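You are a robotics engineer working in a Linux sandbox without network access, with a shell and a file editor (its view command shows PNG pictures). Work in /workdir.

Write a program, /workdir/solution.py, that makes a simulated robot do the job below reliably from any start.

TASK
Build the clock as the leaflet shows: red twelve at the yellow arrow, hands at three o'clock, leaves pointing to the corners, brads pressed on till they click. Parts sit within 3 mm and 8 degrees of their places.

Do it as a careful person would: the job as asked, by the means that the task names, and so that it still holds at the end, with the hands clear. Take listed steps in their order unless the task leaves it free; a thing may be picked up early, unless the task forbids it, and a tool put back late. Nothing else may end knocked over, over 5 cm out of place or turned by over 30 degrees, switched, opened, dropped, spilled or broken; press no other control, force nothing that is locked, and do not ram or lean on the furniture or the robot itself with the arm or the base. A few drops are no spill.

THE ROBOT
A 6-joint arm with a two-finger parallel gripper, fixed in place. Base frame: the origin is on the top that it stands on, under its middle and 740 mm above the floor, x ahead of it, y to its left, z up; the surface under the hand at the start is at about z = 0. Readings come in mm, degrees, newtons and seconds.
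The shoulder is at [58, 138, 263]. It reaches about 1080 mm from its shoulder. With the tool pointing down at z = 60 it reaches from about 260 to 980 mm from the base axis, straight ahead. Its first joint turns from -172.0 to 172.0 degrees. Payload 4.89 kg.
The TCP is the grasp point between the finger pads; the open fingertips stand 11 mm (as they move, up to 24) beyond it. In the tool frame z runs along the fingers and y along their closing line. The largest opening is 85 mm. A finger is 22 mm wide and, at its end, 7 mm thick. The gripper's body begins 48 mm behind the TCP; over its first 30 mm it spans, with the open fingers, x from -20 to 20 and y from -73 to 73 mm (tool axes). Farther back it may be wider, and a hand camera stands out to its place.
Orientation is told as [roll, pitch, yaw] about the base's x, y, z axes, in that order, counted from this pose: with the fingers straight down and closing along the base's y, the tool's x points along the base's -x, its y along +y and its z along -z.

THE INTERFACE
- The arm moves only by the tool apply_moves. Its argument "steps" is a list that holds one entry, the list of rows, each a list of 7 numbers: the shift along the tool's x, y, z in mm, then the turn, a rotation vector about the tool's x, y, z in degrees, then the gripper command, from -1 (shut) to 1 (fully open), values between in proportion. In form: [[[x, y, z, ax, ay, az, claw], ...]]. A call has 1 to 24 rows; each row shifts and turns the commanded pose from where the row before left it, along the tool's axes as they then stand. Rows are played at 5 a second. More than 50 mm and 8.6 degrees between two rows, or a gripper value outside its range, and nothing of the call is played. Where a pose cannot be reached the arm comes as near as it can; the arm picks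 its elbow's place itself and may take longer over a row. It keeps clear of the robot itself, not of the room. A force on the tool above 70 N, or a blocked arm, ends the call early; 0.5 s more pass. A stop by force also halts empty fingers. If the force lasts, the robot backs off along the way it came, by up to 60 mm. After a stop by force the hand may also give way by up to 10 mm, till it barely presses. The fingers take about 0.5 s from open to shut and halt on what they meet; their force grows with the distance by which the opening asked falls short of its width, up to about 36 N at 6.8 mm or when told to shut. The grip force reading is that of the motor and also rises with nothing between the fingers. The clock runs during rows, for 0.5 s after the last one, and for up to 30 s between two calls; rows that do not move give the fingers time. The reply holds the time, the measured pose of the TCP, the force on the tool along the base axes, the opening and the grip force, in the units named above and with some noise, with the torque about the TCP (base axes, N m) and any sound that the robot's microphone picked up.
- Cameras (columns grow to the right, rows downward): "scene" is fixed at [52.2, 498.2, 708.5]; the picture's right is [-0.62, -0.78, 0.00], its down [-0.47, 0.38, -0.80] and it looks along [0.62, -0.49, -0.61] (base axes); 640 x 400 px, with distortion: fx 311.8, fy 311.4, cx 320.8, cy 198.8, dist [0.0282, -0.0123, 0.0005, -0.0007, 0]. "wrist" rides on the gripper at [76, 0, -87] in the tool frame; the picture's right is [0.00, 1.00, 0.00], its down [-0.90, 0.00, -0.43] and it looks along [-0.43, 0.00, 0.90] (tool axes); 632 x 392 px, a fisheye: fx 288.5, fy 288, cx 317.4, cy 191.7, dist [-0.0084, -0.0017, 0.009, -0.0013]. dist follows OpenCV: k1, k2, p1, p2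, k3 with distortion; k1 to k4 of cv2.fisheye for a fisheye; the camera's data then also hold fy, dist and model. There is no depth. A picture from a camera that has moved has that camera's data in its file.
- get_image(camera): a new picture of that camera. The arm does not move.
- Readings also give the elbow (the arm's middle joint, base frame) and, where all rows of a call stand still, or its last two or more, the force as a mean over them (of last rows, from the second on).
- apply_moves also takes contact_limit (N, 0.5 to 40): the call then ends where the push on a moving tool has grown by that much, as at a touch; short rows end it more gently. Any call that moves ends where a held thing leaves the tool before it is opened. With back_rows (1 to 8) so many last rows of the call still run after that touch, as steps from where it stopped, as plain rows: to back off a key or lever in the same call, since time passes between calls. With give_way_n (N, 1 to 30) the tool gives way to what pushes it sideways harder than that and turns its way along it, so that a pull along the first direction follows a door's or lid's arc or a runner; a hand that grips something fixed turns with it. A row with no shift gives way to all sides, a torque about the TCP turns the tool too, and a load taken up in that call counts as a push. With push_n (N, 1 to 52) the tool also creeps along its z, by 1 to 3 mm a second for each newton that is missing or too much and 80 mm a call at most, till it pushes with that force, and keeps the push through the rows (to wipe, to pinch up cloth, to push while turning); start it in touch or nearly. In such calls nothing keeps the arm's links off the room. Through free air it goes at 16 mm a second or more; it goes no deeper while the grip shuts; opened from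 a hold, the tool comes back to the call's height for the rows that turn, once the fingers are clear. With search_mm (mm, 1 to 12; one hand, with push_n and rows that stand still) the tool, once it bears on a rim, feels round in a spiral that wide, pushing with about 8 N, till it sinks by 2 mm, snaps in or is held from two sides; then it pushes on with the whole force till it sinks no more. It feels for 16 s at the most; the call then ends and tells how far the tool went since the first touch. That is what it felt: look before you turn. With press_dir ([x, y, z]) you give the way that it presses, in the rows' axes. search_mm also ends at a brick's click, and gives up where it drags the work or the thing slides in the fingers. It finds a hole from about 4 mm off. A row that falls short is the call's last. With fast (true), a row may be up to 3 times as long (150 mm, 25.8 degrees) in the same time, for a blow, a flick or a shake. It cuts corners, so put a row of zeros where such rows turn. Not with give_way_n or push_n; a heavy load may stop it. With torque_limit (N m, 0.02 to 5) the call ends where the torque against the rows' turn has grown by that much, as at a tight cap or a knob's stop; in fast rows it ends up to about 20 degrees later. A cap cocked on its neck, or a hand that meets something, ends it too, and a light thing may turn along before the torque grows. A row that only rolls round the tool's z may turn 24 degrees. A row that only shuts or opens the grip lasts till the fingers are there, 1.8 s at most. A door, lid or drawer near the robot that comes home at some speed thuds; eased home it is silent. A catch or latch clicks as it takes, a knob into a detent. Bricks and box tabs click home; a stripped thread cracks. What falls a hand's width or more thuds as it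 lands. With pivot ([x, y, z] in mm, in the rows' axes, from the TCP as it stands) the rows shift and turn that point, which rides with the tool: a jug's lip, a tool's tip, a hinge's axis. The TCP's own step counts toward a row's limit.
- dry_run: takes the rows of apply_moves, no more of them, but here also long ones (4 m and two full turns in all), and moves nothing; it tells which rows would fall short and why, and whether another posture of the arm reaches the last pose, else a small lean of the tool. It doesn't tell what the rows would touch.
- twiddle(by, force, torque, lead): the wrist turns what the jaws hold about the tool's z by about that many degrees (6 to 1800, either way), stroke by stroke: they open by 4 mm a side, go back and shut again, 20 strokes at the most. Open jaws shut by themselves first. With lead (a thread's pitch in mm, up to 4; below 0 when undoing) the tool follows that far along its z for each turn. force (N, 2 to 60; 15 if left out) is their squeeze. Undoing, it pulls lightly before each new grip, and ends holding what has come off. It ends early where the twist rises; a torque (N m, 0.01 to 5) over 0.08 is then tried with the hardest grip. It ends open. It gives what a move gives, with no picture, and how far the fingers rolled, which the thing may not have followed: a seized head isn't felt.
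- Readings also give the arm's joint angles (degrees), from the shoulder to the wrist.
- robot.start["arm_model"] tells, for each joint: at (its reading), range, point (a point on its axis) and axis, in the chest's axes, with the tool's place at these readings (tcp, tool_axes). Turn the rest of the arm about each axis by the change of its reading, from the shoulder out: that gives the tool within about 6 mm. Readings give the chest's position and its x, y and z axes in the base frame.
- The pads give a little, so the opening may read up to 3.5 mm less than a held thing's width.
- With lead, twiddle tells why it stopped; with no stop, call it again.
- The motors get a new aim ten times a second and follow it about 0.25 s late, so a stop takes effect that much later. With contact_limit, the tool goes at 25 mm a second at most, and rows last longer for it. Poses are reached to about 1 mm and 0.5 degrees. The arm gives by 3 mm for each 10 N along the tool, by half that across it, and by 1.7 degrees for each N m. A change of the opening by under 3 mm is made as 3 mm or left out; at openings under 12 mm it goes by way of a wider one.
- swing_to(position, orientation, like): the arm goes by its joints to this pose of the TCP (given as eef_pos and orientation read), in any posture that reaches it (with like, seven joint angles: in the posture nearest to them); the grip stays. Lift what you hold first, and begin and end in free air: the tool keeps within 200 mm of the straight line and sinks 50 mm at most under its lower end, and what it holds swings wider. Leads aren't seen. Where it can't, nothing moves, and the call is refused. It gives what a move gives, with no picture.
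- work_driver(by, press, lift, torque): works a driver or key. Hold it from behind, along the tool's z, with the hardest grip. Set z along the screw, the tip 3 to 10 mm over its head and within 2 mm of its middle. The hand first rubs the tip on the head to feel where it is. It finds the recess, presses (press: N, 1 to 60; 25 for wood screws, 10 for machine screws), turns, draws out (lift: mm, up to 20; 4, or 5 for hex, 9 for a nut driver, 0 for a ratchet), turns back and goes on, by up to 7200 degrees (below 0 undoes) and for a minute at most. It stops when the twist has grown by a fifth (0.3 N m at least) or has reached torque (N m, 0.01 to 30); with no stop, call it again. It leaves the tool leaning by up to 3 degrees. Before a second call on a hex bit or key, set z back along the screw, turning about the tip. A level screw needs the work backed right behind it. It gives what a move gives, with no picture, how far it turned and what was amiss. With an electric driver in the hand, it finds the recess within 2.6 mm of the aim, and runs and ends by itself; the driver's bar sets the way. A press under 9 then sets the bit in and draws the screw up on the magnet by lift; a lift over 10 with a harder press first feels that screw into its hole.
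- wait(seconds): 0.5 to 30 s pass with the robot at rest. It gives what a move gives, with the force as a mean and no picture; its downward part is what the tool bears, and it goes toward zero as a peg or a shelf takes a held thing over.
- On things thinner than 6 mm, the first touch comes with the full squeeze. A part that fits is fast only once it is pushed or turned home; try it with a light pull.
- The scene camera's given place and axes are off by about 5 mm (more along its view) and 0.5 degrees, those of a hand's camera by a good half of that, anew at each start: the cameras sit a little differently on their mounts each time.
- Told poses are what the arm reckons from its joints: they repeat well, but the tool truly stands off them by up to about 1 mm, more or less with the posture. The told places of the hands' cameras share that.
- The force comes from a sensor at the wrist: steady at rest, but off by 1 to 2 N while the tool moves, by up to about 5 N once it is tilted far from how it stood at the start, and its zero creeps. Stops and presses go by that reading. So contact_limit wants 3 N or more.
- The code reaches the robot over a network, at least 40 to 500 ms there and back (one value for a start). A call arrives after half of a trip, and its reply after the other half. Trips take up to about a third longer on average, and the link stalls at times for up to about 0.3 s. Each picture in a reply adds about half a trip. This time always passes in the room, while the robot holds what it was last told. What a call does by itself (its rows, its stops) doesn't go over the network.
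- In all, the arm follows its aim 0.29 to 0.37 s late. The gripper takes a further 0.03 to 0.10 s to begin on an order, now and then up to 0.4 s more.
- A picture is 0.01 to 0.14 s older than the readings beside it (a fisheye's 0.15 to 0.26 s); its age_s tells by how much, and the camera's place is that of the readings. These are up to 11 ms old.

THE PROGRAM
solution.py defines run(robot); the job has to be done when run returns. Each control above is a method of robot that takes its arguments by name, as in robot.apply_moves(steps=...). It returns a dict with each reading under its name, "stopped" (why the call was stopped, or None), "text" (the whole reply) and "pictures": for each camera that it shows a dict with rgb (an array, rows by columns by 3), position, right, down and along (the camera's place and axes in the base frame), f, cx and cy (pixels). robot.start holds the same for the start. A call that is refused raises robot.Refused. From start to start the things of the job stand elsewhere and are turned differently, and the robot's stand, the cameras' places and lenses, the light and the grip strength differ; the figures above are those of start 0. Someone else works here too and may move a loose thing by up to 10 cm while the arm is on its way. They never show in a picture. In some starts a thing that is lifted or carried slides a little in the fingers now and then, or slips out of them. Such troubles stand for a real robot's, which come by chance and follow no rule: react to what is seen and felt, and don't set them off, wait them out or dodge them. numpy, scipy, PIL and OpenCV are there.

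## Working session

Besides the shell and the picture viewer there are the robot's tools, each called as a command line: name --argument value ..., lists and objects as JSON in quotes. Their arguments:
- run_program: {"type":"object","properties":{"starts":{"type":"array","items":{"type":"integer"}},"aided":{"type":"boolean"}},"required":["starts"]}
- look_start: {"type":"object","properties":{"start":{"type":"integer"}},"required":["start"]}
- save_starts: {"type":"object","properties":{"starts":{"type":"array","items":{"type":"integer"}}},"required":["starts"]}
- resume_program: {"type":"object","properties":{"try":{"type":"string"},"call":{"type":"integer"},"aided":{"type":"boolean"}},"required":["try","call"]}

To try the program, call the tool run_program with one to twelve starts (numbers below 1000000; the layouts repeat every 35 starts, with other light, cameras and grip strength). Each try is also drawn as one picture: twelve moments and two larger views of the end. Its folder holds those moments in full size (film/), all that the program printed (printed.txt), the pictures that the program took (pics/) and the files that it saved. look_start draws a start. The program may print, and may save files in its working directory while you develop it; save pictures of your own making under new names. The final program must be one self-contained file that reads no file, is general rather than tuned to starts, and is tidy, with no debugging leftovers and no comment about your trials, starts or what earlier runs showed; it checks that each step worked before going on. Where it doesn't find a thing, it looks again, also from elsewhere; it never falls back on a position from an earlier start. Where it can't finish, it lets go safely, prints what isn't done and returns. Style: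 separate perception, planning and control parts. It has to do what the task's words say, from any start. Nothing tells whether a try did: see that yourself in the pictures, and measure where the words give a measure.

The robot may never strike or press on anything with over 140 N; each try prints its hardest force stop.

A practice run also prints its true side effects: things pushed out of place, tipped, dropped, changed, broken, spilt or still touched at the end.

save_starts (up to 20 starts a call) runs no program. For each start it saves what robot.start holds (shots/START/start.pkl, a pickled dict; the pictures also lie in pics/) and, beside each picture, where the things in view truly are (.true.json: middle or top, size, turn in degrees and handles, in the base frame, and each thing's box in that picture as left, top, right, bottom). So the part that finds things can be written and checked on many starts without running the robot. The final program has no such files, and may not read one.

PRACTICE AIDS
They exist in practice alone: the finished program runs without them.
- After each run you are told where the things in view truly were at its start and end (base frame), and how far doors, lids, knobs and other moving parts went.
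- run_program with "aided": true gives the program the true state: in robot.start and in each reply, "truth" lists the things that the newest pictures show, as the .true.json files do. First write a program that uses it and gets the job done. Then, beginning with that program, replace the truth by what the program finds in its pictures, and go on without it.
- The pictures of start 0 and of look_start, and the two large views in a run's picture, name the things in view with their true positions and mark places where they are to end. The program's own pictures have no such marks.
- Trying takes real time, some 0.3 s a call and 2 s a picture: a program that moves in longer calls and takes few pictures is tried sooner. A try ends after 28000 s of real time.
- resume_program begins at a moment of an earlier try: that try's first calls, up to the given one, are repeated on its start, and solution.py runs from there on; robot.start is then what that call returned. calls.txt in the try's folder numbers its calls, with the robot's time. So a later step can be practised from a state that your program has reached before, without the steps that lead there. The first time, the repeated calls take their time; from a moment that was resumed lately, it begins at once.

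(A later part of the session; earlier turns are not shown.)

```bash
cd /workdir; cat > tl.py <<'E'
import json,pickle,numpy as np
def things(i):
    seen={}
    for c in ['scene','wrist']:
      for t in json.load(open(f'shots/{i}/pics/000_{c}.true.json'))['things']:
        seen[(t['name'],tuple(t['centre']))]=t
    return list(seen.values())
if __name__=='__main__':
  for i in range(40):
    T=things(i)
    s=pickle.load(open(f'shots/{i}/start.pkl','rb'))
    p=[t for t in T if t['name']=='clock plaque'][0]
    a=np.radians(p['yaw']+45*0); 
    print(i,len(T),'plq',p['centre'],p['yaw'],'eef',s['eef_pos'],s['orientation'],'chest',s['chest position'],'cam',s['pictures']['scene']['position'], s['pictures']['wrist']['f'])
    print('     ',[(t['name'].split()[0]+t['name'].split()[-1][:2],t['tilt'],t['foot_top_z'][0]) for t in T if t['tilt']>2])
E
python3 tl.py
```

```text
0 16 plq [477.0, 88.0, 35.0] -135.0 eef [498.6, 141.0, 279.6] [-0.1, -0.1, 0.0] chest [0.2, 0.0, 262.8] cam [ 52.2 498.2 708.5] 288.5
      [('orangege', 9, -1.0), ('bluefl', 55, -8.0), ('greensp', 172, -4.0), ('greensp', 90, -11.0)]
1 16 plq [442.0, 53.0, 35.0] -135.0 eef [501.6, -118.8, 293.2] [0.0, 0.1, 0.0] chest [-0.0, -0.1, 263.3] cam [401.  497.5 707.6] 288.5
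      [('orangege', 12, 0.0), ('whitege', 14, -1.0), ('greensp', 90, -11.0)]
2 16 plq [442.0, 53.0, 35.0] -135.0 eef [515.0, -177.8, 333.9] [0.0, 0.0, 0.0] chest [-0.1, 0.1, 263.0] cam [400.8 497.6 708.2] 288.5
      [('orangege', 9, -1.0)]
3 16 plq [443.0, 61.0, 35.0] -134.0 eef [567.8, 288.9, 353.0] [0.0, 0.0, -0.1] chest [0.1, -0.2, 263.1] cam [222.4 647.8 548.5] 288.5
      []
4 16 plq [442.0, 53.0, 35.0] -135.0 eef [635.4, 110.4, 274.0] [-0.1, 0.1, -0.1] chest [0.2, 0.0, 263.1] cam [221.5 497.5 548.1] 288.5
      [('whitege', 14, -2.0), ('greensp', 67, -8.0)]
5 16 plq [442.0, 53.0, 35.0] -135.0 eef [408.9, -383.2, 314.7] [0.0, 0.0, 0.0] chest [-0.1, -0.0, 263.0] cam [400.  497.4 548.3] 288.5
      [('woodenbo', 90, -3.0), ('redfl', 180, 0.0), ('greensp', 90, -4.0)]
6 16 plq [405.0, 60.0, 35.0] 134.0 eef [457.4, -408.1, 276.1] [0.0, 0.0, 0.0] chest [-0.1, 0.3, 263.0] cam [399.8 647.4 549.3] 288.5
      []
7 16 plq [442.0, 53.0, 35.0] -135.0 eef [397.3, 182.6, 275.0] [0.1, 0.0, 0.4] chest [-0.1, 0.1, 263.0] cam [  49.7 -497.9  707.3] 288.5
      [('greensp', 90, -11.0)]
8 16 plq [477.0, 88.0, 35.0] -135.0 eef [394.3, 411.5, 286.5] [0.0, 0.0, 0.0] chest [-0.0, 0.1, 262.9] cam [  52.9 -499.   548.8] 288.5
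      [('greensp', 90, -4.0)]
9 16 plq [513.0, 124.0, 35.0] -135.0 eef [434.3, -125.9, 322.1] [0.0, -0.1, 0.0] chest [-0.0, 0.0, 263.2] cam [222.4 498.4 548.6] 288.5
      [('orangege', 11, -2.0), ('redfl', 180, 0.0), ('greensp', 90, -11.0)]
10 16 plq [450.0, -275.0, 35.0] -180.0 eef [446.8, -122.3, 306.1] [0.0, 0.0, 0.0] chest [-0.0, 0.1, 262.9] cam [398.5 497.1 709.2] 288.5
      [('orangege', 13, -2.0), ('redfl', 65, -13.0), ('yellowfl', 180, 0.0), ('greensp', 90, -11.0)]
11 16 plq [477.0, 88.0, 35.0] -135.0 eef [522.2, -326.9, 342.0] [0.0, 0.0, 0.0] chest [-0.2, -0.2, 262.9] cam [  52.7 -500.   547.7] 288.5
      [('whitege', 14, 0.0), ('redfl', 55, -16.0), ('yellowfl', 55, -19.0)]
12 16 plq [442.0, 53.0, 35.0] -135.0 eef [566.1, -81.5, 293.3] [0.0, 0.0, 0.1] chest [0.2, 0.1, 263.0] cam [  52.1 -498.4  548.4] 288.5
      [('greensp', 90, -11.0)]
13 16 plq [442.0, 53.0, 35.0] -135.0 eef [411.1, 427.3, 285.5] [0.0, 0.0, 0.0] chest [-0.0, -0.1, 263.0] cam [  50.  -497.2  548.5] 288.5
      [('yellowfl', 38, -12.0), ('greensp', 172, -4.0)]
14 16 plq [442.0, 53.0, 35.0] -135.0 eef [411.1, 191.2, 262.0] [0.0, 0.0, -0.1] chest [-0.1, 0.1, 262.9] cam [  52.6 -499.7  707.6] 288.5
      [('orangege', 10, -2.0), ('bluefl', 55, -8.0), ('greensp', 90, -4.0)]
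15 16 plq [449.0, 104.0, 35.0] 138.0 eef [617.8, 27.9, 257.0] [0.0, 0.0, 0.0] chest [0.0, -0.2, 262.8] cam [222.1 498.4 709.3] 288.5
      [('redfl', 180, 0.0), ('redfl', 73, -11.0), ('greensp', 90, -11.0)]
16 16 plq [442.0, 53.0, 35.0] -135.0 eef [531.0, 73.0, 276.2] [0.0, 0.0, 0.0] chest [-0.1, -0.0, 262.8] cam [222.4 499.  708.4] 288.5
      [('greensp', 90, -10.0)]
17 16 plq [442.0, 53.0, 35.0] -135.0 eef [472.2, -293.9, 289.1] [0.0, 0.0, 0.0] chest [-0.1, -0.0, 263.0] cam [400.3 647.  548.9] 288.5
      [('greensp', 24, -15.0)]
18 16 plq [513.0, 124.0, 35.0] -135.0 eef [400.9, 352.1, 286.7] [0.0, 0.0, 0.0] chest [0.1, 0.1, 263.0] cam [  52.3 -498.3  548.6] 288.5
      [('greensp', 172, -4.0)]
19 16 plq [513.0, 124.0, 35.0] -135.0 eef [608.6, 199.0, 302.6] [0.0, 0.0, 0.0] chest [-0.1, -0.1, 262.9] cam [400.1 498.8 707.5] 288.5
      [('orangege', 14, -3.0), ('bluefl', 54, -5.0)]
20 16 plq [442.0, 53.0, 35.0] -135.0 eef [521.6, 17.6, 289.3] [0.0, 0.0, 0.0] chest [0.1, 0.1, 263.2] cam [222.6 648.1 708.5] 288.5
      [('whitege', 16, -1.0), ('greensp', 67, -7.0)]
21 16 plq [396.0, 8.0, 35.0] -135.0 eef [502.9, -246.1, 256.3] [0.0, 0.1, -0.3] chest [-0.1, 0.0, 263.0] cam [  51.5 -497.9  548.3] 288.5
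      [('whitege', 15, -2.0), ('redfl', 180, 0.0), ('greensp', 85, -4.0)]
22 16 plq [442.0, 53.0, 35.0] -135.0 eef [389.4, -224.9, 256.5] [0.0, -0.1, -0.1] chest [0.1, 0.0, 263.2] cam [401. 498. 708.] 288.5
      [('whitege', 23, -3.0), ('redfl', 54, -9.0), ('greensp', 90, -10.0)]
23 16 plq [450.0, -275.0, 35.0] -180.0 eef [80.2, -535.3, 252.6] [0.0, 0.0, 0.0] chest [0.0, -0.0, 262.9] cam [220.9 647.5 548.5] 288.5
      [('orangege', 9, -2.0), ('greensp', 90, -2.0)]
24 16 plq [446.0, -265.0, 35.0] -179.0 eef [261.3, -436.7, 334.7] [0.0, 0.0, 0.0] chest [0.2, -0.2, 263.0] cam [400.3 497.  708.9] 288.5
      [('orangege', 9, -2.0), ('greensp', 4, 5.0)]
25 16 plq [513.0, 124.0, 35.0] -135.0 eef [608.2, 49.7, 276.9] [0.0, 0.1, -0.1] chest [-0.1, 0.0, 262.9] cam [222.  498.3 708.3] 288.5
      []
26 16 plq [450.0, -275.0, 35.0] 180.0 eef [161.7, -552.7, 254.1] [0.0, 0.0, -0.1] chest [-0.1, -0.0, 263.1] cam [399.  496.9 709.2] 288.5
      [('orangege', 12, -3.0), ('greensp', 90, -11.0)]
27 16 plq [510.0, 128.0, 35.0] -135.0 eef [562.6, 64.0, 332.9] [0.0, 0.1, 0.0] chest [-0.1, 0.1, 262.9] cam [401.  647.3 547.9] 288.5
      [('greensp', 90, -11.0)]
28 16 plq [442.0, 53.0, 35.0] -135.0 eef [456.3, -292.7, 307.5] [0.0, 0.0, 0.0] chest [0.0, -0.1, 263.2] cam [400.6 497.3 548.5] 288.5
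      [('yellowfl', 180, 0.0), ('bluefl', 54, -10.0), ('greensp', 40, -13.0)]
29 16 plq [400.0, 57.0, 35.0] -43.0 eef [491.1, 321.2, 299.7] [0.0, 0.2, 0.0] chest [0.2, -0.1, 262.9] cam [220.4 646.8 548.6] 288.5
      [('woodenbo', 90, -3.0), ('redfl', 180, 0.0), ('greensp', 38, -15.0)]
30 16 plq [477.0, 88.0, 35.0] -135.0 eef [376.5, -263.1, 294.2] [0.1, 0.1, 0.0] chest [-0.0, 0.1, 262.7] cam [402.  497.7 548.8] 288.5
      [('greensp', 172, -5.0)]
31 16 plq [450.0, -275.0, 35.0] 180.0 eef [575.2, -60.8, 324.1] [0.1, 0.0, 0.0] chest [-0.0, 0.0, 263.1] cam [398.4 647.1 708.7] 288.5
      [('redfl', 180, 0.0), ('greensp', 4, 5.0)]
32 16 plq [444.0, 63.0, 35.0] -134.0 eef [545.3, 196.9, 279.4] [0.0, 0.0, 0.0] chest [0.1, -0.0, 263.0] cam [401.  497.7 548.3] 288.5
      [('woodenbo', 90, -3.0)]
33 16 plq [442.0, 53.0, 35.0] -135.0 eef [491.1, -224.6, 309.1] [-0.1, 0.0, 0.0] chest [0.0, -0.2, 262.9] cam [  51.1 -497.5  547.8] 288.5
      []
34 16 plq [450.0, -275.0, 35.0] -180.0 eef [359.4, -408.4, 325.3] [0.0, 0.1, 0.0] chest [0.0, 0.1, 263.0] cam [398.8 497.5 708.5] 288.5
      [('whitege', 14, -2.0), ('redfl', 66, -13.0), ('greensp', 90, -11.0)]
35 16 plq [477.0, 88.0, 35.0] -135.0 eef [640.0, -71.6, 321.5] [0.0, 0.0, 0.1] chest [-0.1, 0.1, 263.0] cam [401.9 498.5 708.2] 288.5
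      [('orangege', 9, -1.0), ('bluefl', 55, -8.0), ('greensp', 172, -4.0), ('greensp', 90, -11.0)]
36 16 plq [442.0, 53.0, 35.0] -135.0 eef [374.0, -274.5, 301.0] [0.0, 0.0, 0.0] chest [-0.1, -0.1, 263.1] cam [401.1 497.5 547.9] 288.5
      [('orangege', 12, 0.0), ('whitege', 14, -1.0), ('greensp', 90, -11.0)]
37 16 plq [442.0, 53.0, 35.0] -135.0 eef [546.8, -326.7, 299.7] [0.0, 0.0, 0.1] chest [0.0, 0.1, 263.0] cam [402.  497.6 549. ] 288.5
      [('orangege', 9, -1.0)]
38 16 plq [443.0, 61.0, 35.0] -134.0 eef [421.7, 403.0, 306.7] [0.0, 0.0, 0.0] chest [0.3, -0.2, 262.9] cam [  50.6 -497.9  707.4] 288.5
      []
39 16 plq [442.0, 53.0, 35.0] -135.0 eef [429.5, 398.2, 262.5] [0.0, 0.0, 0.0] chest [0.1, 0.0, 263.0] cam [  50.5 -497.6  707.4] 288.5
      [('whitege', 14, -2.0), ('greensp', 67, -8.0)]
```

```bash
cd /workdir; python3 -c "
import cv2,numpy as np
for n,L in enumerate([[10,15,29,23],[6,21,28,31]]):
    ims=[cv2.resize(cv2.imread(f'shots/{i}/pics/000_scene.png'),None,fx=1.4,fy=1.4,interpolation=cv2.INTER_CUBIC) for i in L]
    cv2.imwrite(f'v/s{n}.png',np.vstack([np.hstack(ims[:2]),np.hstack(ims[2:])]))
"; cat > /tmp/p.py <<'E'
import sys; sys.path.insert(0,'/workdir')
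from tl import *
import matplotlib
E
python3 /tmp/p.py; pip list 2>/dev/null
```

```text
Traceback (most recent call last):
  File "/tmp/p.py", line 3, in <module>
    import matplotlib
ModuleNotFoundError: No module named 'matplotlib'
```

View /workdir/v/s0.png

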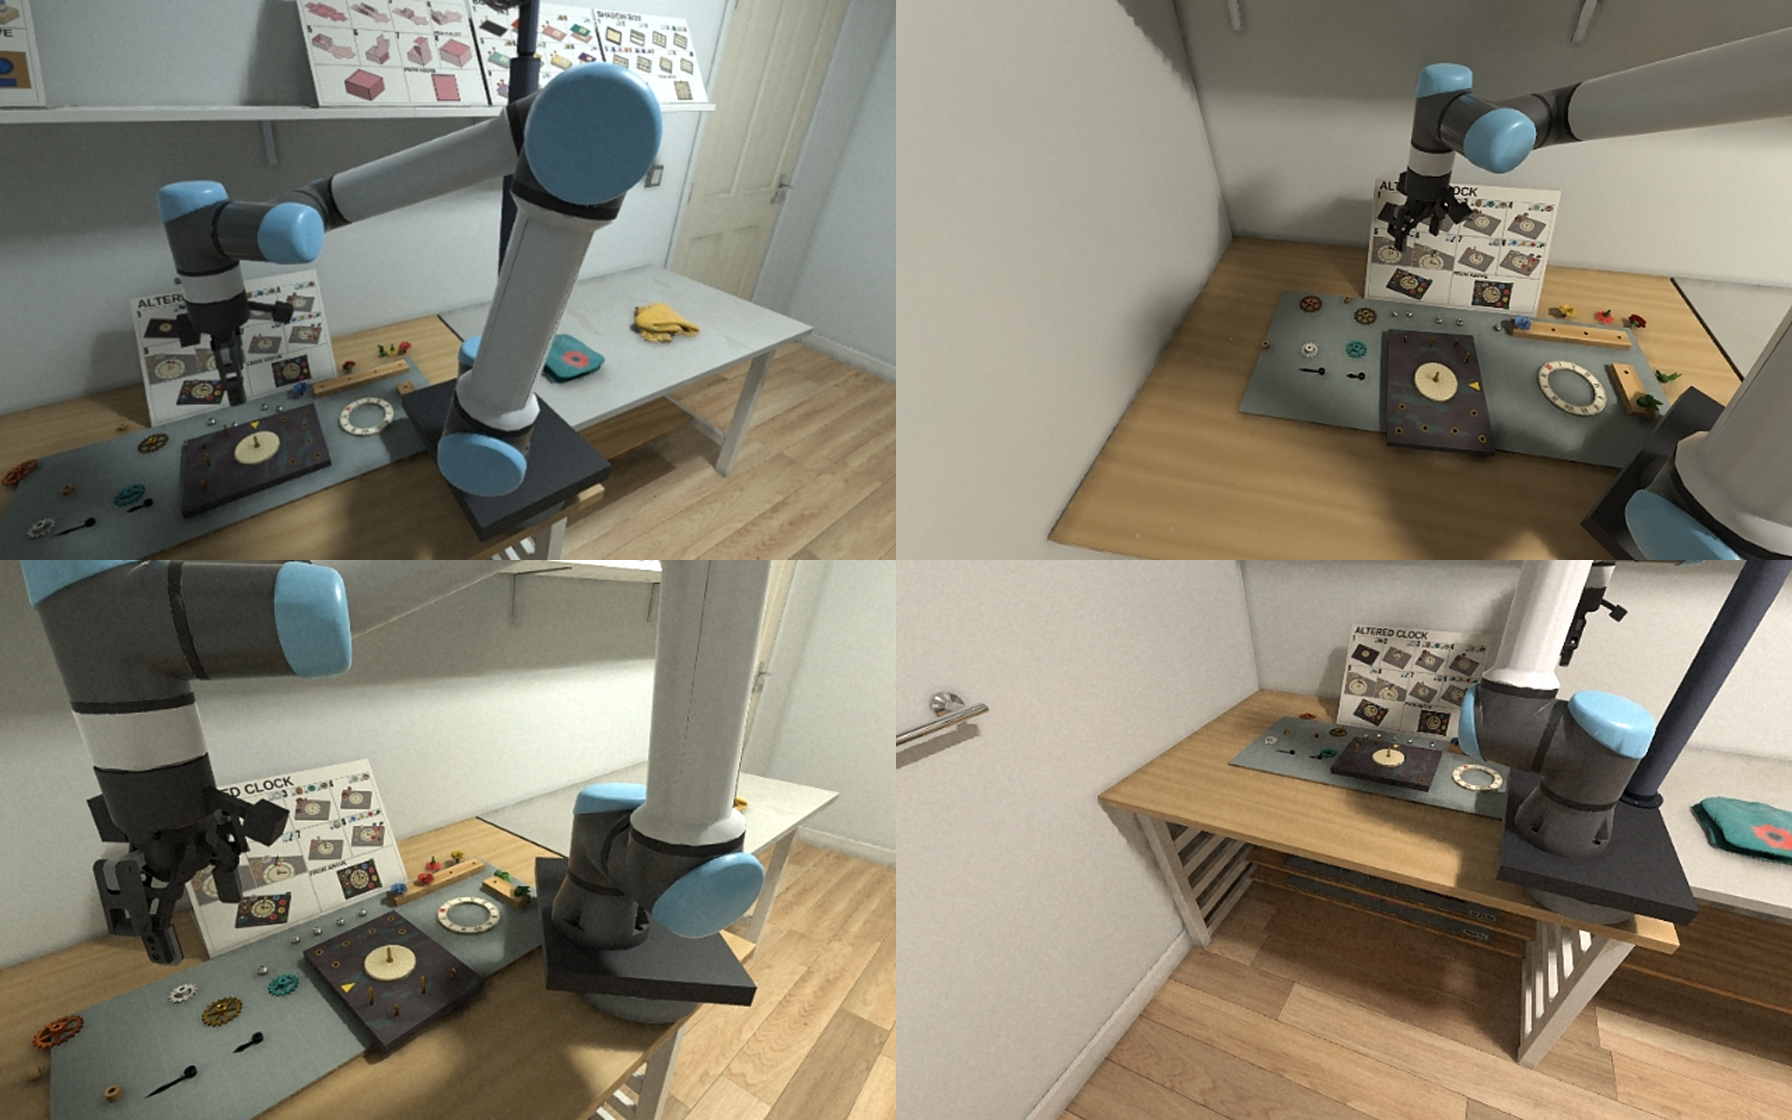

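```bash
cd /workdir; cat > geo.py <<'E'
import numpy as np, cv2, json, pickle
class Cam:
    def __init__(s,p):
        s.p=np.array(p['position'],float)
        R=np.array([p['right'],p['down'],p['along']],float)
        u,_,vt=np.linalg.svd(R); s.R=u@vt
        s.fx=p['f']; s.fy=p.get('fy',p['f']); s.cx=p['cx']; s.cy=p['cy']
        s.d=np.array(p.get('dist',[0]*5),float); s.fish=p.get('model')=='fisheye'
        s.rgb=p.get('rgb')
    def proj(s,P):
        P=np.asarray(P,float); Q=(P-s.p)@s.R.T
        x,y,z=Q[...,0],Q[...,1],Q[...,2]
        if s.fish:
            r=np.hypot(x,y)+1e-9; t=np.arctan2(r,z); t2=t*t; k=s.d
            td=t*(1+t2*(k[0]+t2*(k[1]+t2*(k[2]+t2*k[3]))))
            a,b=x/r*td,y/r*td
        else:
            z=np.maximum(z,1e-3); x=x/z;y=y/z;r2=x*x+y*y;k=s.d
            g=1+r2*(k[0]+r2*(k[1]+r2*k[4]))
            a=x*g+2*k[2]*x*y+k[3]*(r2+2*x*x); b=y*g+k[2]*(r2+2*y*y)+2*k[3]*x*y
        return np.stack([s.fx*a+s.cx,s.fy*b+s.cy],-1)
    def ray(s,uv):
        uv=np.asarray(uv,float); a=(uv[...,0]-s.cx)/s.fx; b=(uv[...,1]-s.cy)/s.fy; k=s.d
        if s.fish:
            td=np.hypot(a,b)+1e-9; t=td.copy()
            for _ in range(8):
                t2=t*t; t=td/(1+t2*(k[0]+t2*(k[1]+t2*(k[2]+t2*k[3]))))
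            v=np.stack([a/td*np.sin(t),b/td*np.sin(t),np.cos(t)],-1)
        else:
            x,y=a.copy(),b.copy()
            for _ in range(8):
                r2=x*x+y*y; g=1+r2*(k[0]+r2*(k[1]+r2*k[4]))
                x=(a-2*k[2]*x*y-k[3]*(r2+2*x*x))/g; y=(b-k[2]*(r2+2*y*y)-2*k[3]*x*y)/g
            v=np.stack([x,y,np.ones_like(x)],-1); v/=np.linalg.norm(v,axis=-1,keepdims=True)
        return v@s.R
    def onz(s,uv,z):
        d=s.ray(uv); return s.p+d*((z-s.p[2])/d[...,2])[...,None]
    def ortho(s,o,ex,ey,w,h,res,img=None):
        """picture of plane: centre o, ex right, ey up"""
        img=s.rgb if img is None else img
        X,Y=np.meshgrid((np.arange(int(w/res))+.5)*res-w/2,h/2-(np.arange(int(h/res))+.5)*res)
        P=np.asarray(o,float)+X[...,None]*np.asarray(ex,float)+Y[...,None]*np.asarray(ey,float)
        uv=s.proj(P).astype(np.float32)
        return cv2.remap(img,uv[...,0],uv[...,1],cv2.INTER_CUBIC)
def load(png):
    p=json.load(open(png[:-4]+'.json')); p['rgb']=cv2.imread(png)[...,::-1].copy(); return Cam(p)
def save(n,rgb): cv2.imwrite(n,np.ascontiguousarray(rgb[...,::-1]))
def tri(rays):
    A=np.zeros((3,3));b=np.zeros(3)
    for p,d in rays:
        M=np.eye(3)-np.outer(d,d);A+=M;b+=M@p
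    return np.linalg.solve(A,b)
E
python3 -c "
from geo import *
s=load('shots/0/pics/000_scene.png');w=load('shots/0/pics/000_wrist.png')
S=lambda x,y:np.array([170+x/4-.375,110+y/4-.375])
bl=s.onz(S(453,427),0);br=s.onz(S(950,458),0);print(bl,br,np.linalg.norm(bl-br))
print(w.onz(np.array([695,683])/2.4,0),w.onz(np.array([233,305])/2.4,0))
ex=(br-bl)/np.linalg.norm(br-bl)
for q,b in ((S(465,70),bl),(S(980,93),br)):
    d=s.ray(q); t=((b-s.p)@ex)/(d@ex); print(s.p+t*d)
for q in [(213,415),(33,745),(1215,478)]: print('mat',s.onz(S(*q),8))
"
```

```text
[ 7.85303893e+02  8.67080323e+01 -1.13686838e-13] [ 490.11029678 -221.33617273    0.        ] 426.6503153099995
[776.55301529  91.17493864   0.        ] [ 481.394579   -211.29535743    0.        ]
[897.6607442  -20.96165408 263.53408209]
[ 602.53952574 -329.07521759  261.25844272]
mat [920.46512805 246.10916129   8.        ]
mat [677.16480386 480.31043871   8.        ]
mat [ 335.61258312 -363.62504006    8.        ]
```

```bash
cd /workdir; cat > mini.py <<'E'
import numpy as np, cv2
from scipy.spatial.transform import Rotation as Rot
R0=np.diag([-1.,1,-1])
def rot_of(o): return Rot.from_euler('xyz',o,degrees=True).as_matrix()@R0
class Arm:
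    def __init__(s,robot):
        s.r=robot; s.last=robot.start; s.p=np.array(s.last['eef_pos'],float); s.R=rot_of(s.last['orientation']); s.g=1.0
    def go(s,p,R=None,g=None,step=45,**kw):
        p=np.array(p,float); R=s.R if R is None else R
        if g is not None: s.g=g
        rv=Rot.from_matrix(s.R.T@R).as_rotvec()
        n=max(1,int(np.ceil(max(np.linalg.norm(p-s.p)/step,np.degrees(np.linalg.norm(rv))/8))))
        rows=[];d=(p-s.p)/n;Rc=s.R
        for i in range(n):
            rows.append([*map(float,Rc.T@d),*map(float,np.degrees(rv)/n),s.g]); Rc=Rc@Rot.from_rotvec(rv/n).as_matrix()
        rows.append([0,0,0,0,0,0,s.g])
        for i in range(0,len(rows),24):
            s.last=s.r.apply_moves(steps=[rows[i:i+24]],**kw)
        s.p=p;s.R=R
        print('go',p.round(1),'->',s.last['eef_pos'],s.last['orientation'],s.last['stopped'],list(s.last['pictures']))
        return s.last
def cam_pose(c,along,down):
    along=np.array(along,float);along/=np.linalg.norm(along);down=np.array(down,float);down-=along*(down@along);down/=np.linalg.norm(down)
    Cb=np.array([np.cross(down,along),down,along]).T
    Ct=np.array([[0,1,0],[-.9016,0,-.4327],[-.4327,0,.9016]]).T
    R=Cb@Ct.T; u,_,vt=np.linalg.svd(R);R=u@vt
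    return np.array(c)-R@np.array([76,0,-87.]),R
E
cat mini.py > solution.py; cat >> solution.py <<'E'
def run(robot):
    a=Arm(robot)
    bl=np.array([780,88,0.]);br=np.array([486,-215,0.]);ex=(br-bl)/np.linalg.norm(br-bl)
    back=np.array([ex[1]*-1,ex[0],0]); back=back if back[0]>0 else -back
    up=back*.5+np.array([0,0,.866]); n=-back*.866+np.array([0,0,.5])
    first=True
    for v,us in ((225,(55,160,265,370)),(140,(370,265,160,55)),(75,(110,320))):
        for u in us:
            c=bl+ex*u+up*v+n*158
            p,R=cam_pose(c,-n,up)
            if first: a.go(p+n*60,R); first=False
            r=a.go(p,R)
            r=robot.get_image(camera='wrist')
    print(r['text'])
    print(a.last['text'])
    a.go(a.p+n*80)
E
```

```text
(no output)
```

run_program --starts '[0]'

```text
start 0: the program ran to its end; ended at 29 s after 22 calls; force stops 0; side effects: none; picture: runs/003_start0/film.png
truly, at the start (base frame, mm): clock plaque middle [477.0, 88.0, 35.0], turned -135.0 degrees; cream dial ring middle [318.0, -85.0, 12.0], turned -95.0 degrees; short hour hand middle [600.0, 253.0, 13.0], turned -45.0 degrees; long minute hand middle [667.0, 320.0, 12.0], turned -45.0 degrees; gold gear middle [718.0, 131.0, 14.0], turned -135.0 degrees; teal gear middle [654.0, 194.0, 14.0], turned -135.0 degrees; orange gear middle [935.0, 229.0, 10.0], turned -53.0 degrees; wooden bobbin middle [822.0, 325.0, 15.0], turned -94.0 degrees; white gear middle [788.0, 125.0, 14.0], turned -36.0 degrees; wooden bobbin middle [779.0, 258.0, 15.0], turned -85.0 degrees; red cast flower middle [421.0, -180.0, 28.0], turned -135.0 degrees; yellow cast flower middle [326.0, -356.0, 16.0], turned -49.0 degrees; red cast flower middle [458.0, -240.0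, 16.0], turned -134.0 degrees; blue cast flower middle [497.0, -111.0, 18.0], turned -89.0 degrees; green leaf sprig middle [236.0, 85.0, 12.0], turned -71.0 degrees; green leaf sprig middle [422.0, -306.0, 14.0], turned 5.0 degrees
truly, at the end (base frame, mm): clock plaque middle [477.0, 88.0, 35.0], turned -135.0 degrees; cream dial ring middle [318.0, -85.0, 12.0], turned -95.0 degrees; short hour hand middle [600.0, 253.0, 13.0], turned -45.0 degrees; long minute hand middle [667.0, 320.0, 12.0], turned -45.0 degrees; gold gear middle [718.0, 131.0, 14.0], turned -135.0 degrees; teal gear middle [654.0, 194.0, 14.0], turned -135.0 degrees; orange gear middle [935.0, 229.0, 10.0], turned -53.0 degrees; wooden bobbin middle [822.0, 325.0, 15.0], turned -94.0 degrees; white gear middle [788.0, 125.0, 14.0], turned -36.0 degrees; wooden bobbin middle [779.0, 258.0, 15.0], turned -85.0 degrees; red cast flower middle [421.0, -180.0, 28.0], turned -135.0 degrees; yellow cast flower middle [326.0, -356.0, 16.0], turned -49.0 degrees; red cast flower middle [458.0, -240.0, 16.0], turned -134.0 degrees; blue cast flower middle [497.0, -111.0, 18.0], turned -89.0 degrees; green leaf sprig middle [236.0, 85.0, 12.0], turned -71.0 degrees; green leaf sprig middle [422.0, -306.0, 14.0], turned 5.0 degrees
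go [767.2  23.8 274.9] -> [766.6, 23.5, 274.9] [-0.1, -34.2, -44.2] None []
go [804.5 -12.4 244.9] -> [804.3, -12.4, 245.3] [-0.1, -34.2, -44.2] None []
go [731.4 -87.8 244.9] -> [730.8, -88.1, 245.2] [0.1, -34.4, -44.2] None []
go [ 658.3 -163.1  244.9] -> [657.8, -163.2, 245.3] [0.1, -34.4, -44.1] None []
go [ 585.2 -238.5  244.9] -> [585.1, -238.4, 245.2] [0.0, -34.4, -44.1] None []
go [ 554.6 -208.9  171.3] -> [554.4, -208.5, 171.5] [0.0, -34.4, -44.1] None []
go [ 627.8 -133.5  171.3] -> [627.7, -133.0, 171.6] [0.0, -34.4, -44.1] None []
go [700.9 -58.2 171.3] -> [700.0, -57.7, 170.8] [0.0, -34.3, -44.1] None []
go [774.   17.2 171.3] -> [773.7, 17.6, 171.0] [0.0, -34.4, -44.2] None []
go [7.124e+02 3.000e-01 1.150e+02] -> [712.4, 0.2, 115.2] [0.1, -34.4, -44.2] None []
go [ 566.1 -150.4  115. ] -> [565.7, -150.5, 115.5] [0.1, -34.4, -44.1] None []
taken
time_s: 26.2
eef_pos: [565.7, -150.5, 115.5]
orientation: [0.1, -34.4, -44.1]
force: [0.0, 0.2, -0.5]
ft_torque: [-0.07, 0.02, -0.01]
opening: 85.3
finger_force: 0.2
joint angles: [-26.8, 28.0, 0.0, 136.4, 197.5, 99.6, 14.5]
elbow: [241.2, -84.0, 637.8]
joints allow a turn about the tool's z of: [160.0, -190.0]
chest position: [0.2, 0.0, 262.8]
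chest axes: [[1.0, -0.0001, 0.0], [0.0001, 1.0, 0.0], [0.0, 0.0, 1.0]]
go [ 516.4 -102.1  155. ] -> [516.6, -102.0, 154.7] [0.0, -34.4, -44.1] None []
```

```bash
cd /workdir; ls runs/003_start0 runs/003_start0/pics; head -5 runs/003_start0/calls.txt; python3 -c "
from geo import *
import glob
cs=[load(f) for f in sorted(glob.glob('runs/003_start0/pics/*wrist.png'))]
print(len(cs))
bl=np.array([780,88,0.]);br=np.array([486,-215,0.]);ex=(br-bl)/np.linalg.norm(br-bl)
back=np.array([ex[1]*-1,ex[0],0]); back=back if back[0]>0 else -back
up=back*.5+np.array([0,0,.866])
L=[(u,v) for v,us in ((225,(55,160,265,370)),(140,(370,265,160,55)),(75,(110,320))) for u in us]
cs=cs[-10:]
T={}
for c,(u,v) in zip(cs,L):
    T[u,v]=c.ortho(bl+ex*u+up*(v if v>80 else 50),ex,up,126 if v>80 else 150,108,.15)
save('v/a.png',np.vstack([np.hstack([T[55,225],T[160,225]]),np.hstack([T[265,225],T[370,225]])]))
save('v/b.png',np.vstack([np.hstack([T[55,140],T[160,140]]),np.hstack([T[265,140],T[370,140]])]))
save('v/c.png',np.hstack([T[110,75],T[320,75]]))
"
```

```text
runs/003_start0:
calls.txt
film
film.png
pics
printed.txt
solution.py

runs/003_start0/pics:
000_scene.json
000_scene.png
000_wrist.json
000_wrist.png
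003_wrist.json
003_wrist.png
006_wrist.json
006_wrist.png
008_wrist.json
008_wrist.png
010_wrist.json
010_wrist.png
013_wrist.json
013_wrist.png
015_wrist.json
015_wrist.png
018_wrist.json
018_wrist.png
020_wrist.json
020_wrist.png
022_wrist.json
022_wrist.png
025_wrist.json
025_wrist.png
1 2.4 s apply_moves
2 4.0 s apply_moves
3 4.4 s get_image
4 6.5 s apply_moves
5 6.9 s get_image
11
```

View /workdir/v/a.png

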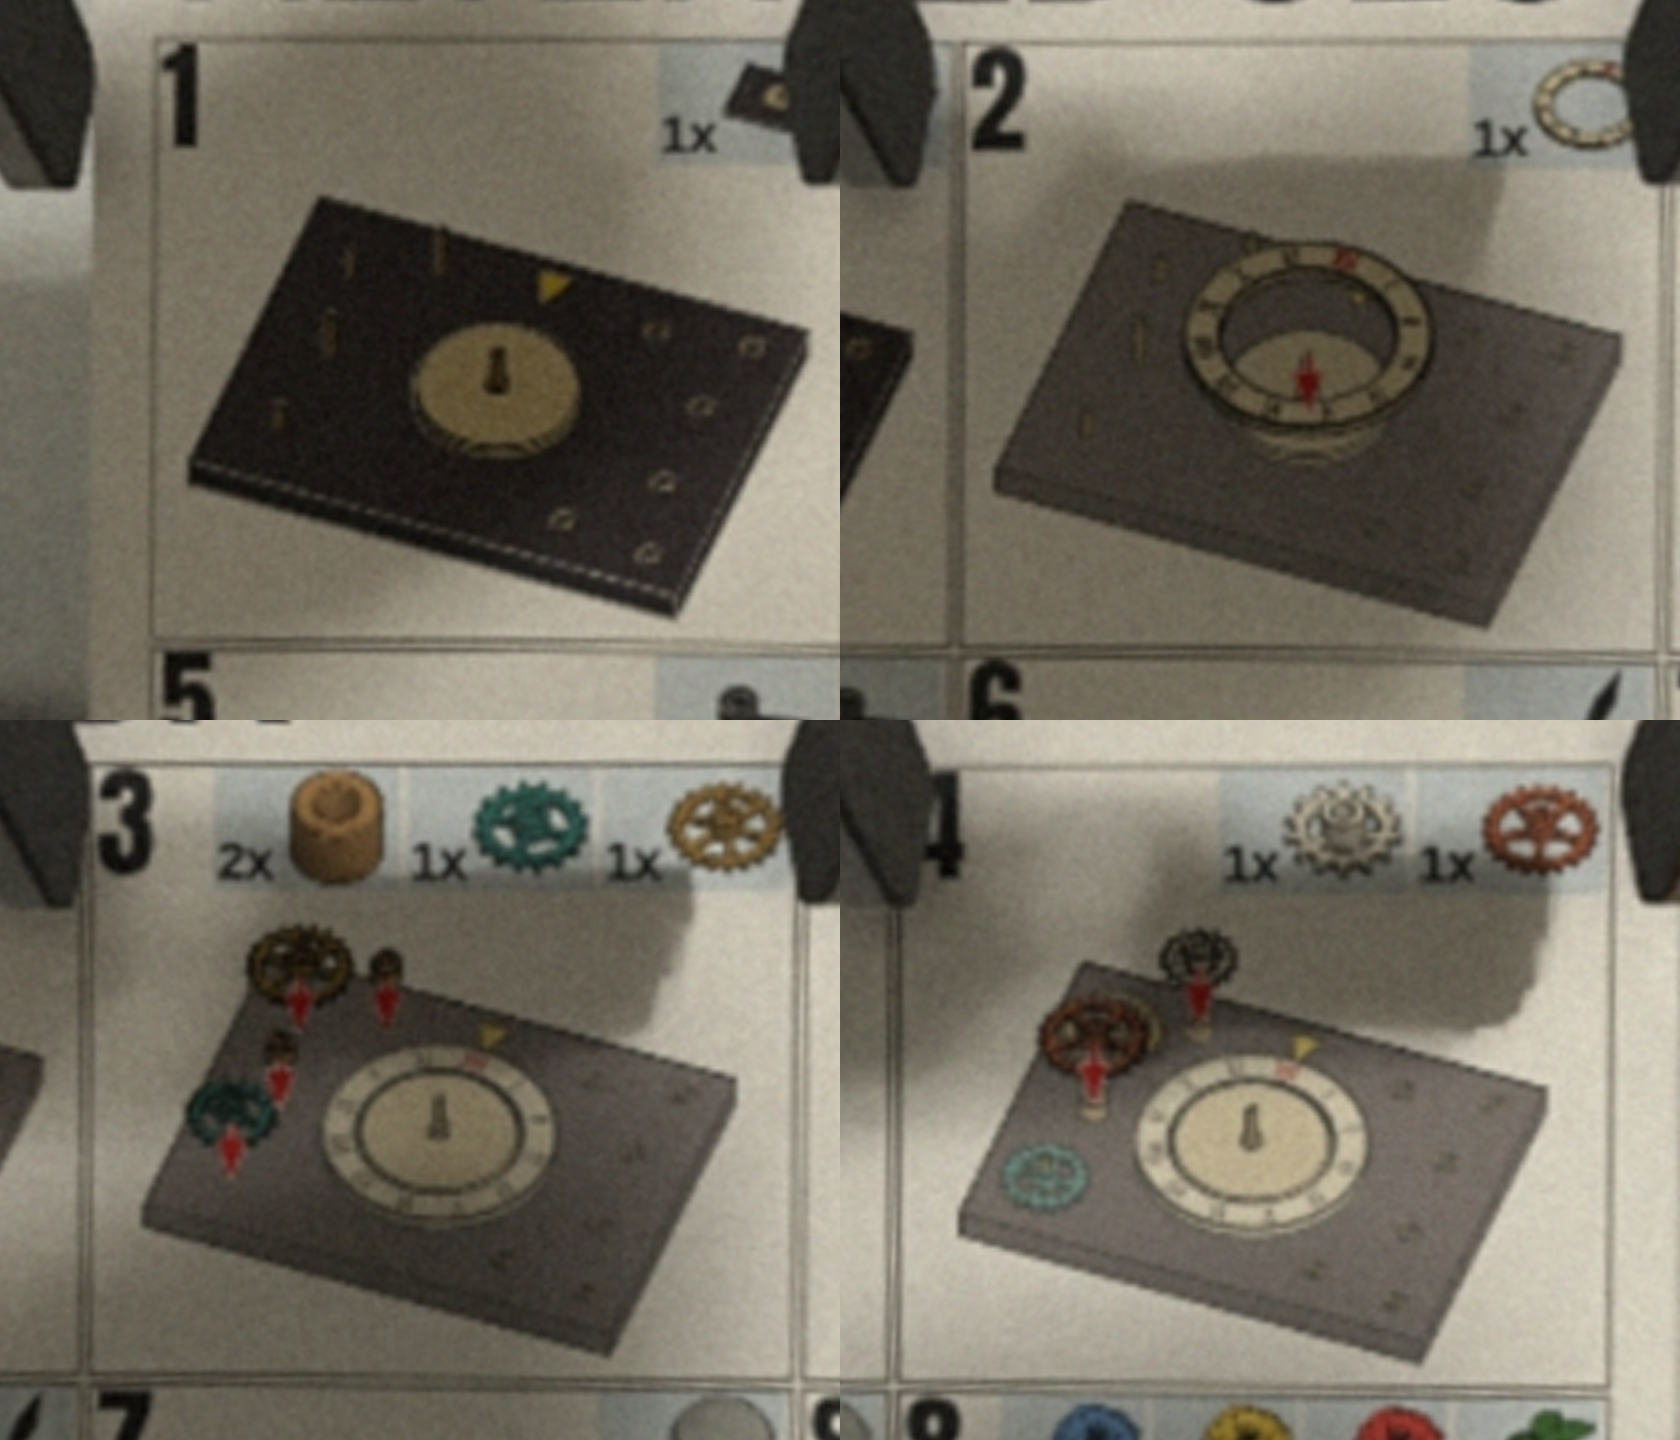

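View /workdir/v/b.png

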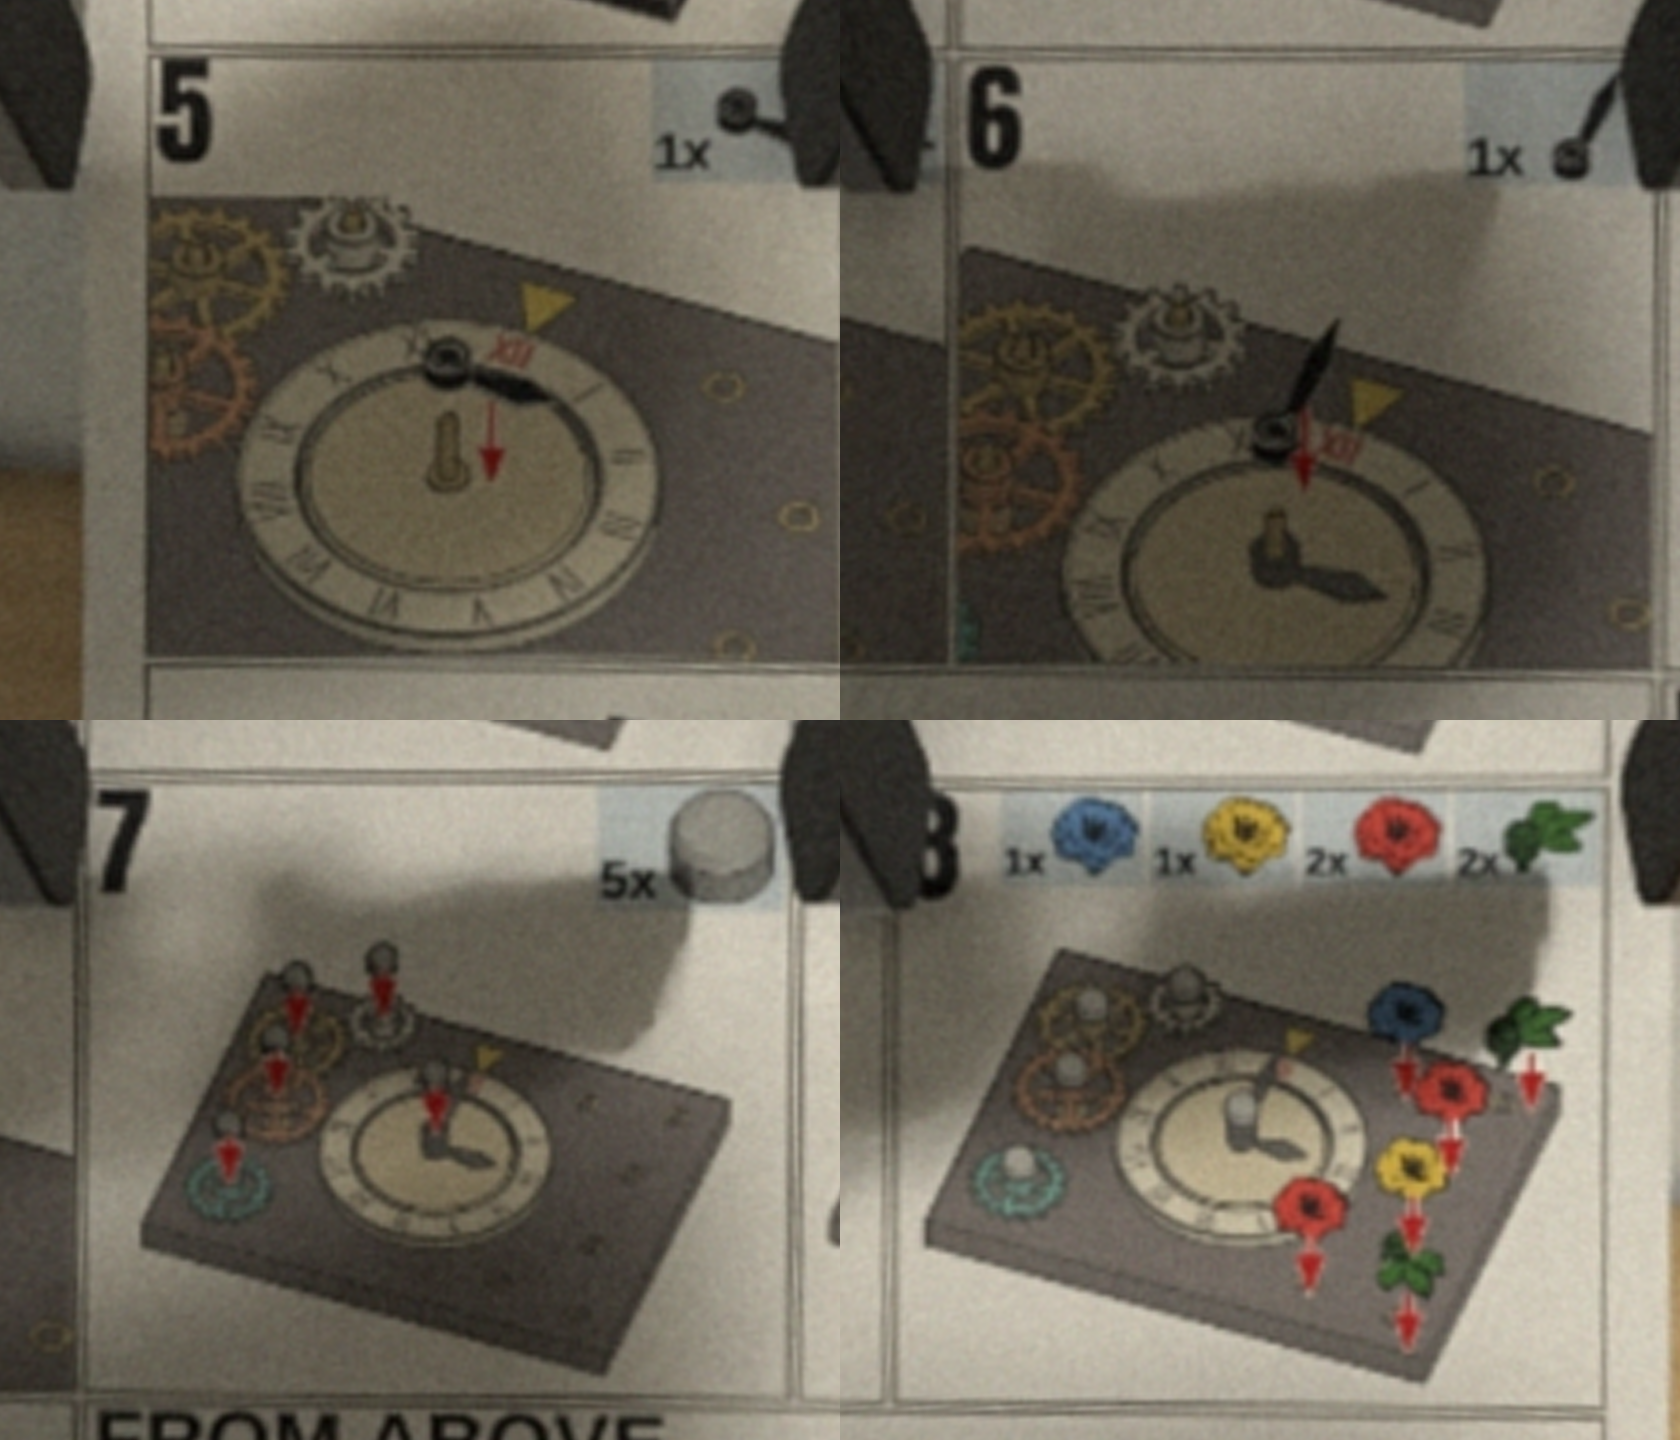

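View /workdir/v/c.png

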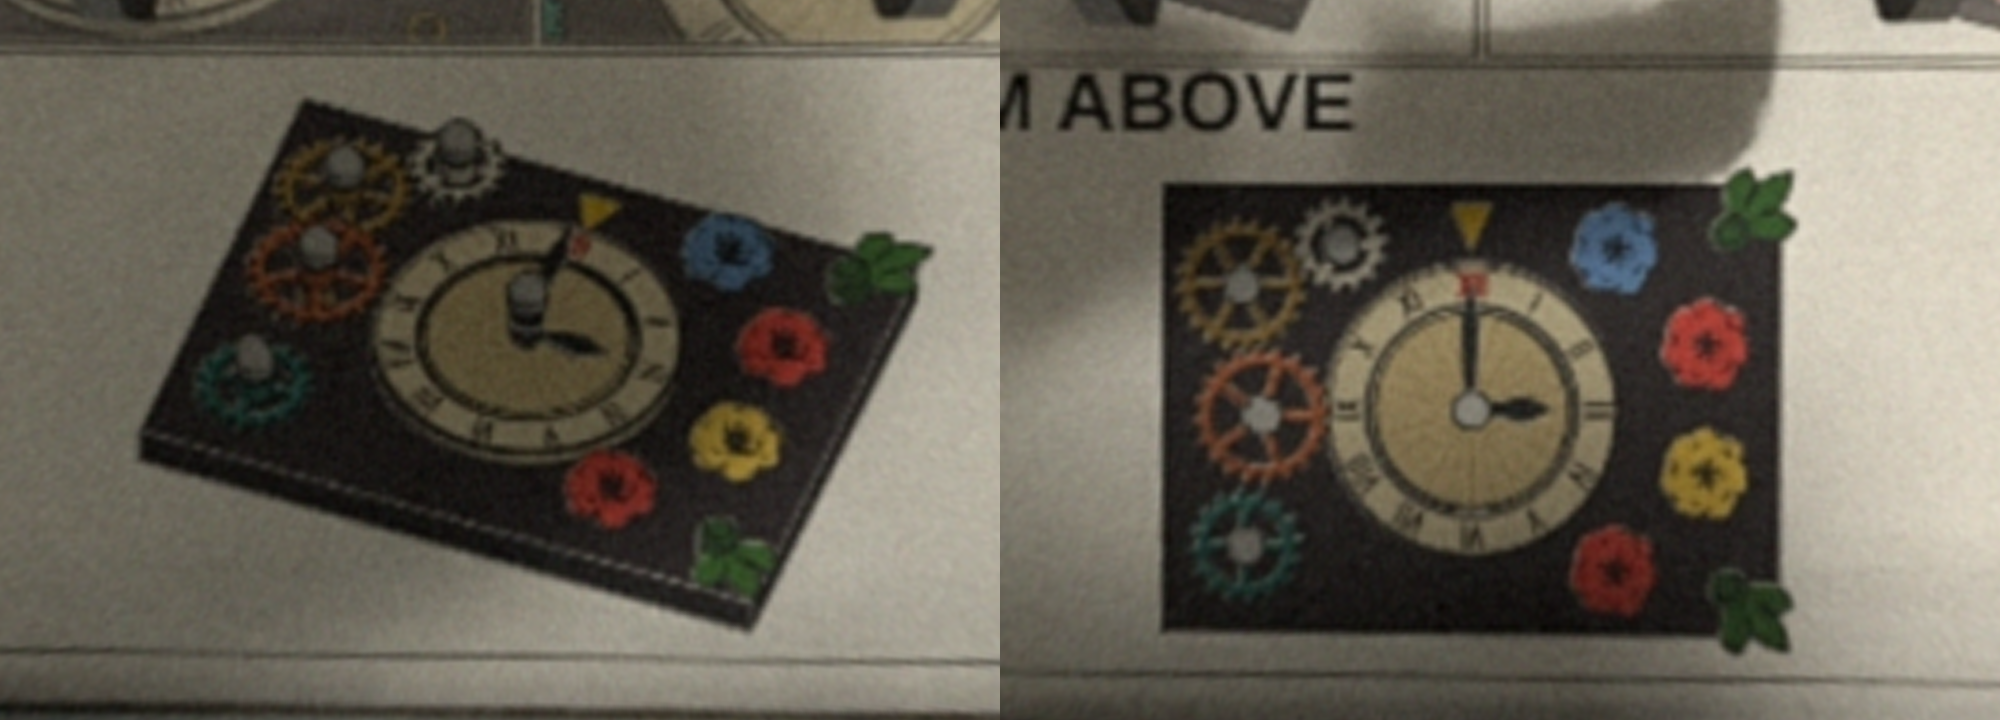

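```bash
cd /workdir; cat mini.py > solution.py; cat >> solution.py <<'E'
import pickle
def run(robot):
    a=Arm(robot)
    out=[]
    def Rz(y): return Rot.from_euler('z',y,degrees=True).as_matrix()
    def Rp(y,t): return Rz(y)@Rot.from_euler('y',t,degrees=True).as_matrix()@R0
    def shot(name,P,yaw,tilt,clear):
        # object in front of the fingers, tool tilted back by tilt
        R=Rp(yaw,-tilt)
        p=np.array(P,float)-R[:,2]*clear+R[:,0]*(-0)
        a.go([a.p[0],a.p[1],max(a.p[2],110)]); a.go([p[0],p[1],max(p[2],110)],R); a.go(p)
        r=robot.get_image(camera='wrist'); out.append((name,P,r['pictures']['wrist'],r.get('truth'),r['eef_pos'],r['orientation']))
    pl=np.array([477,88,0.]);ex=np.array([-.707,-.707,0]);ey=np.array([.707,-.707,0])
    # plaque from above
    for yaw in (-45,45,-135):
        R=Rp(yaw,25.6); c=pl+[0,0,230]; a.go(c-R@np.array([76,0,-87.]),R)
        r=robot.get_image(camera='wrist'); out.append(('plaque',pl,r['pictures']['wrist'],r.get('truth'),r['eef_pos'],r['orientation']))
    for name,P in [('arbor',pl+[0,0,50]),('postA',pl-ex*97+ey*50+[0,0,45]),('postB',pl-ex*90-ey*30+[0,0,45])]:
        shot(name,P,-45,0,35); shot(name,P,-45,35,45)
    for name,P in [('hour',[600,253,12]),('minute',[667,320,12]),('teal',[654,194,14]),('gold',[718,131,14]),('bobbin',[779,258,15]),('white',[788,125,14])]:
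        shot(name,P,20,0,30); shot(name,P,20,35,50)
    for name,P in [('brad',[602,27,14]),('blue',[497,-111,18]),('red',[421,-180,28]),('yellow',[326,-356,16]),('leaf',[422,-306,14])]:
        shot(name,P,-60 if name!='brad' else -45,0,40); shot(name,P,-60 if name!='brad' else -45,35,55)
    shot('ring',[318,-85,12],-45,0,70)
    shot('leaf',[236,85,12],150,0,45)
    pickle.dump(out,open('shots.pkl','wb'))
    print(out[-5][3])
E
```

```text
(no output)
```

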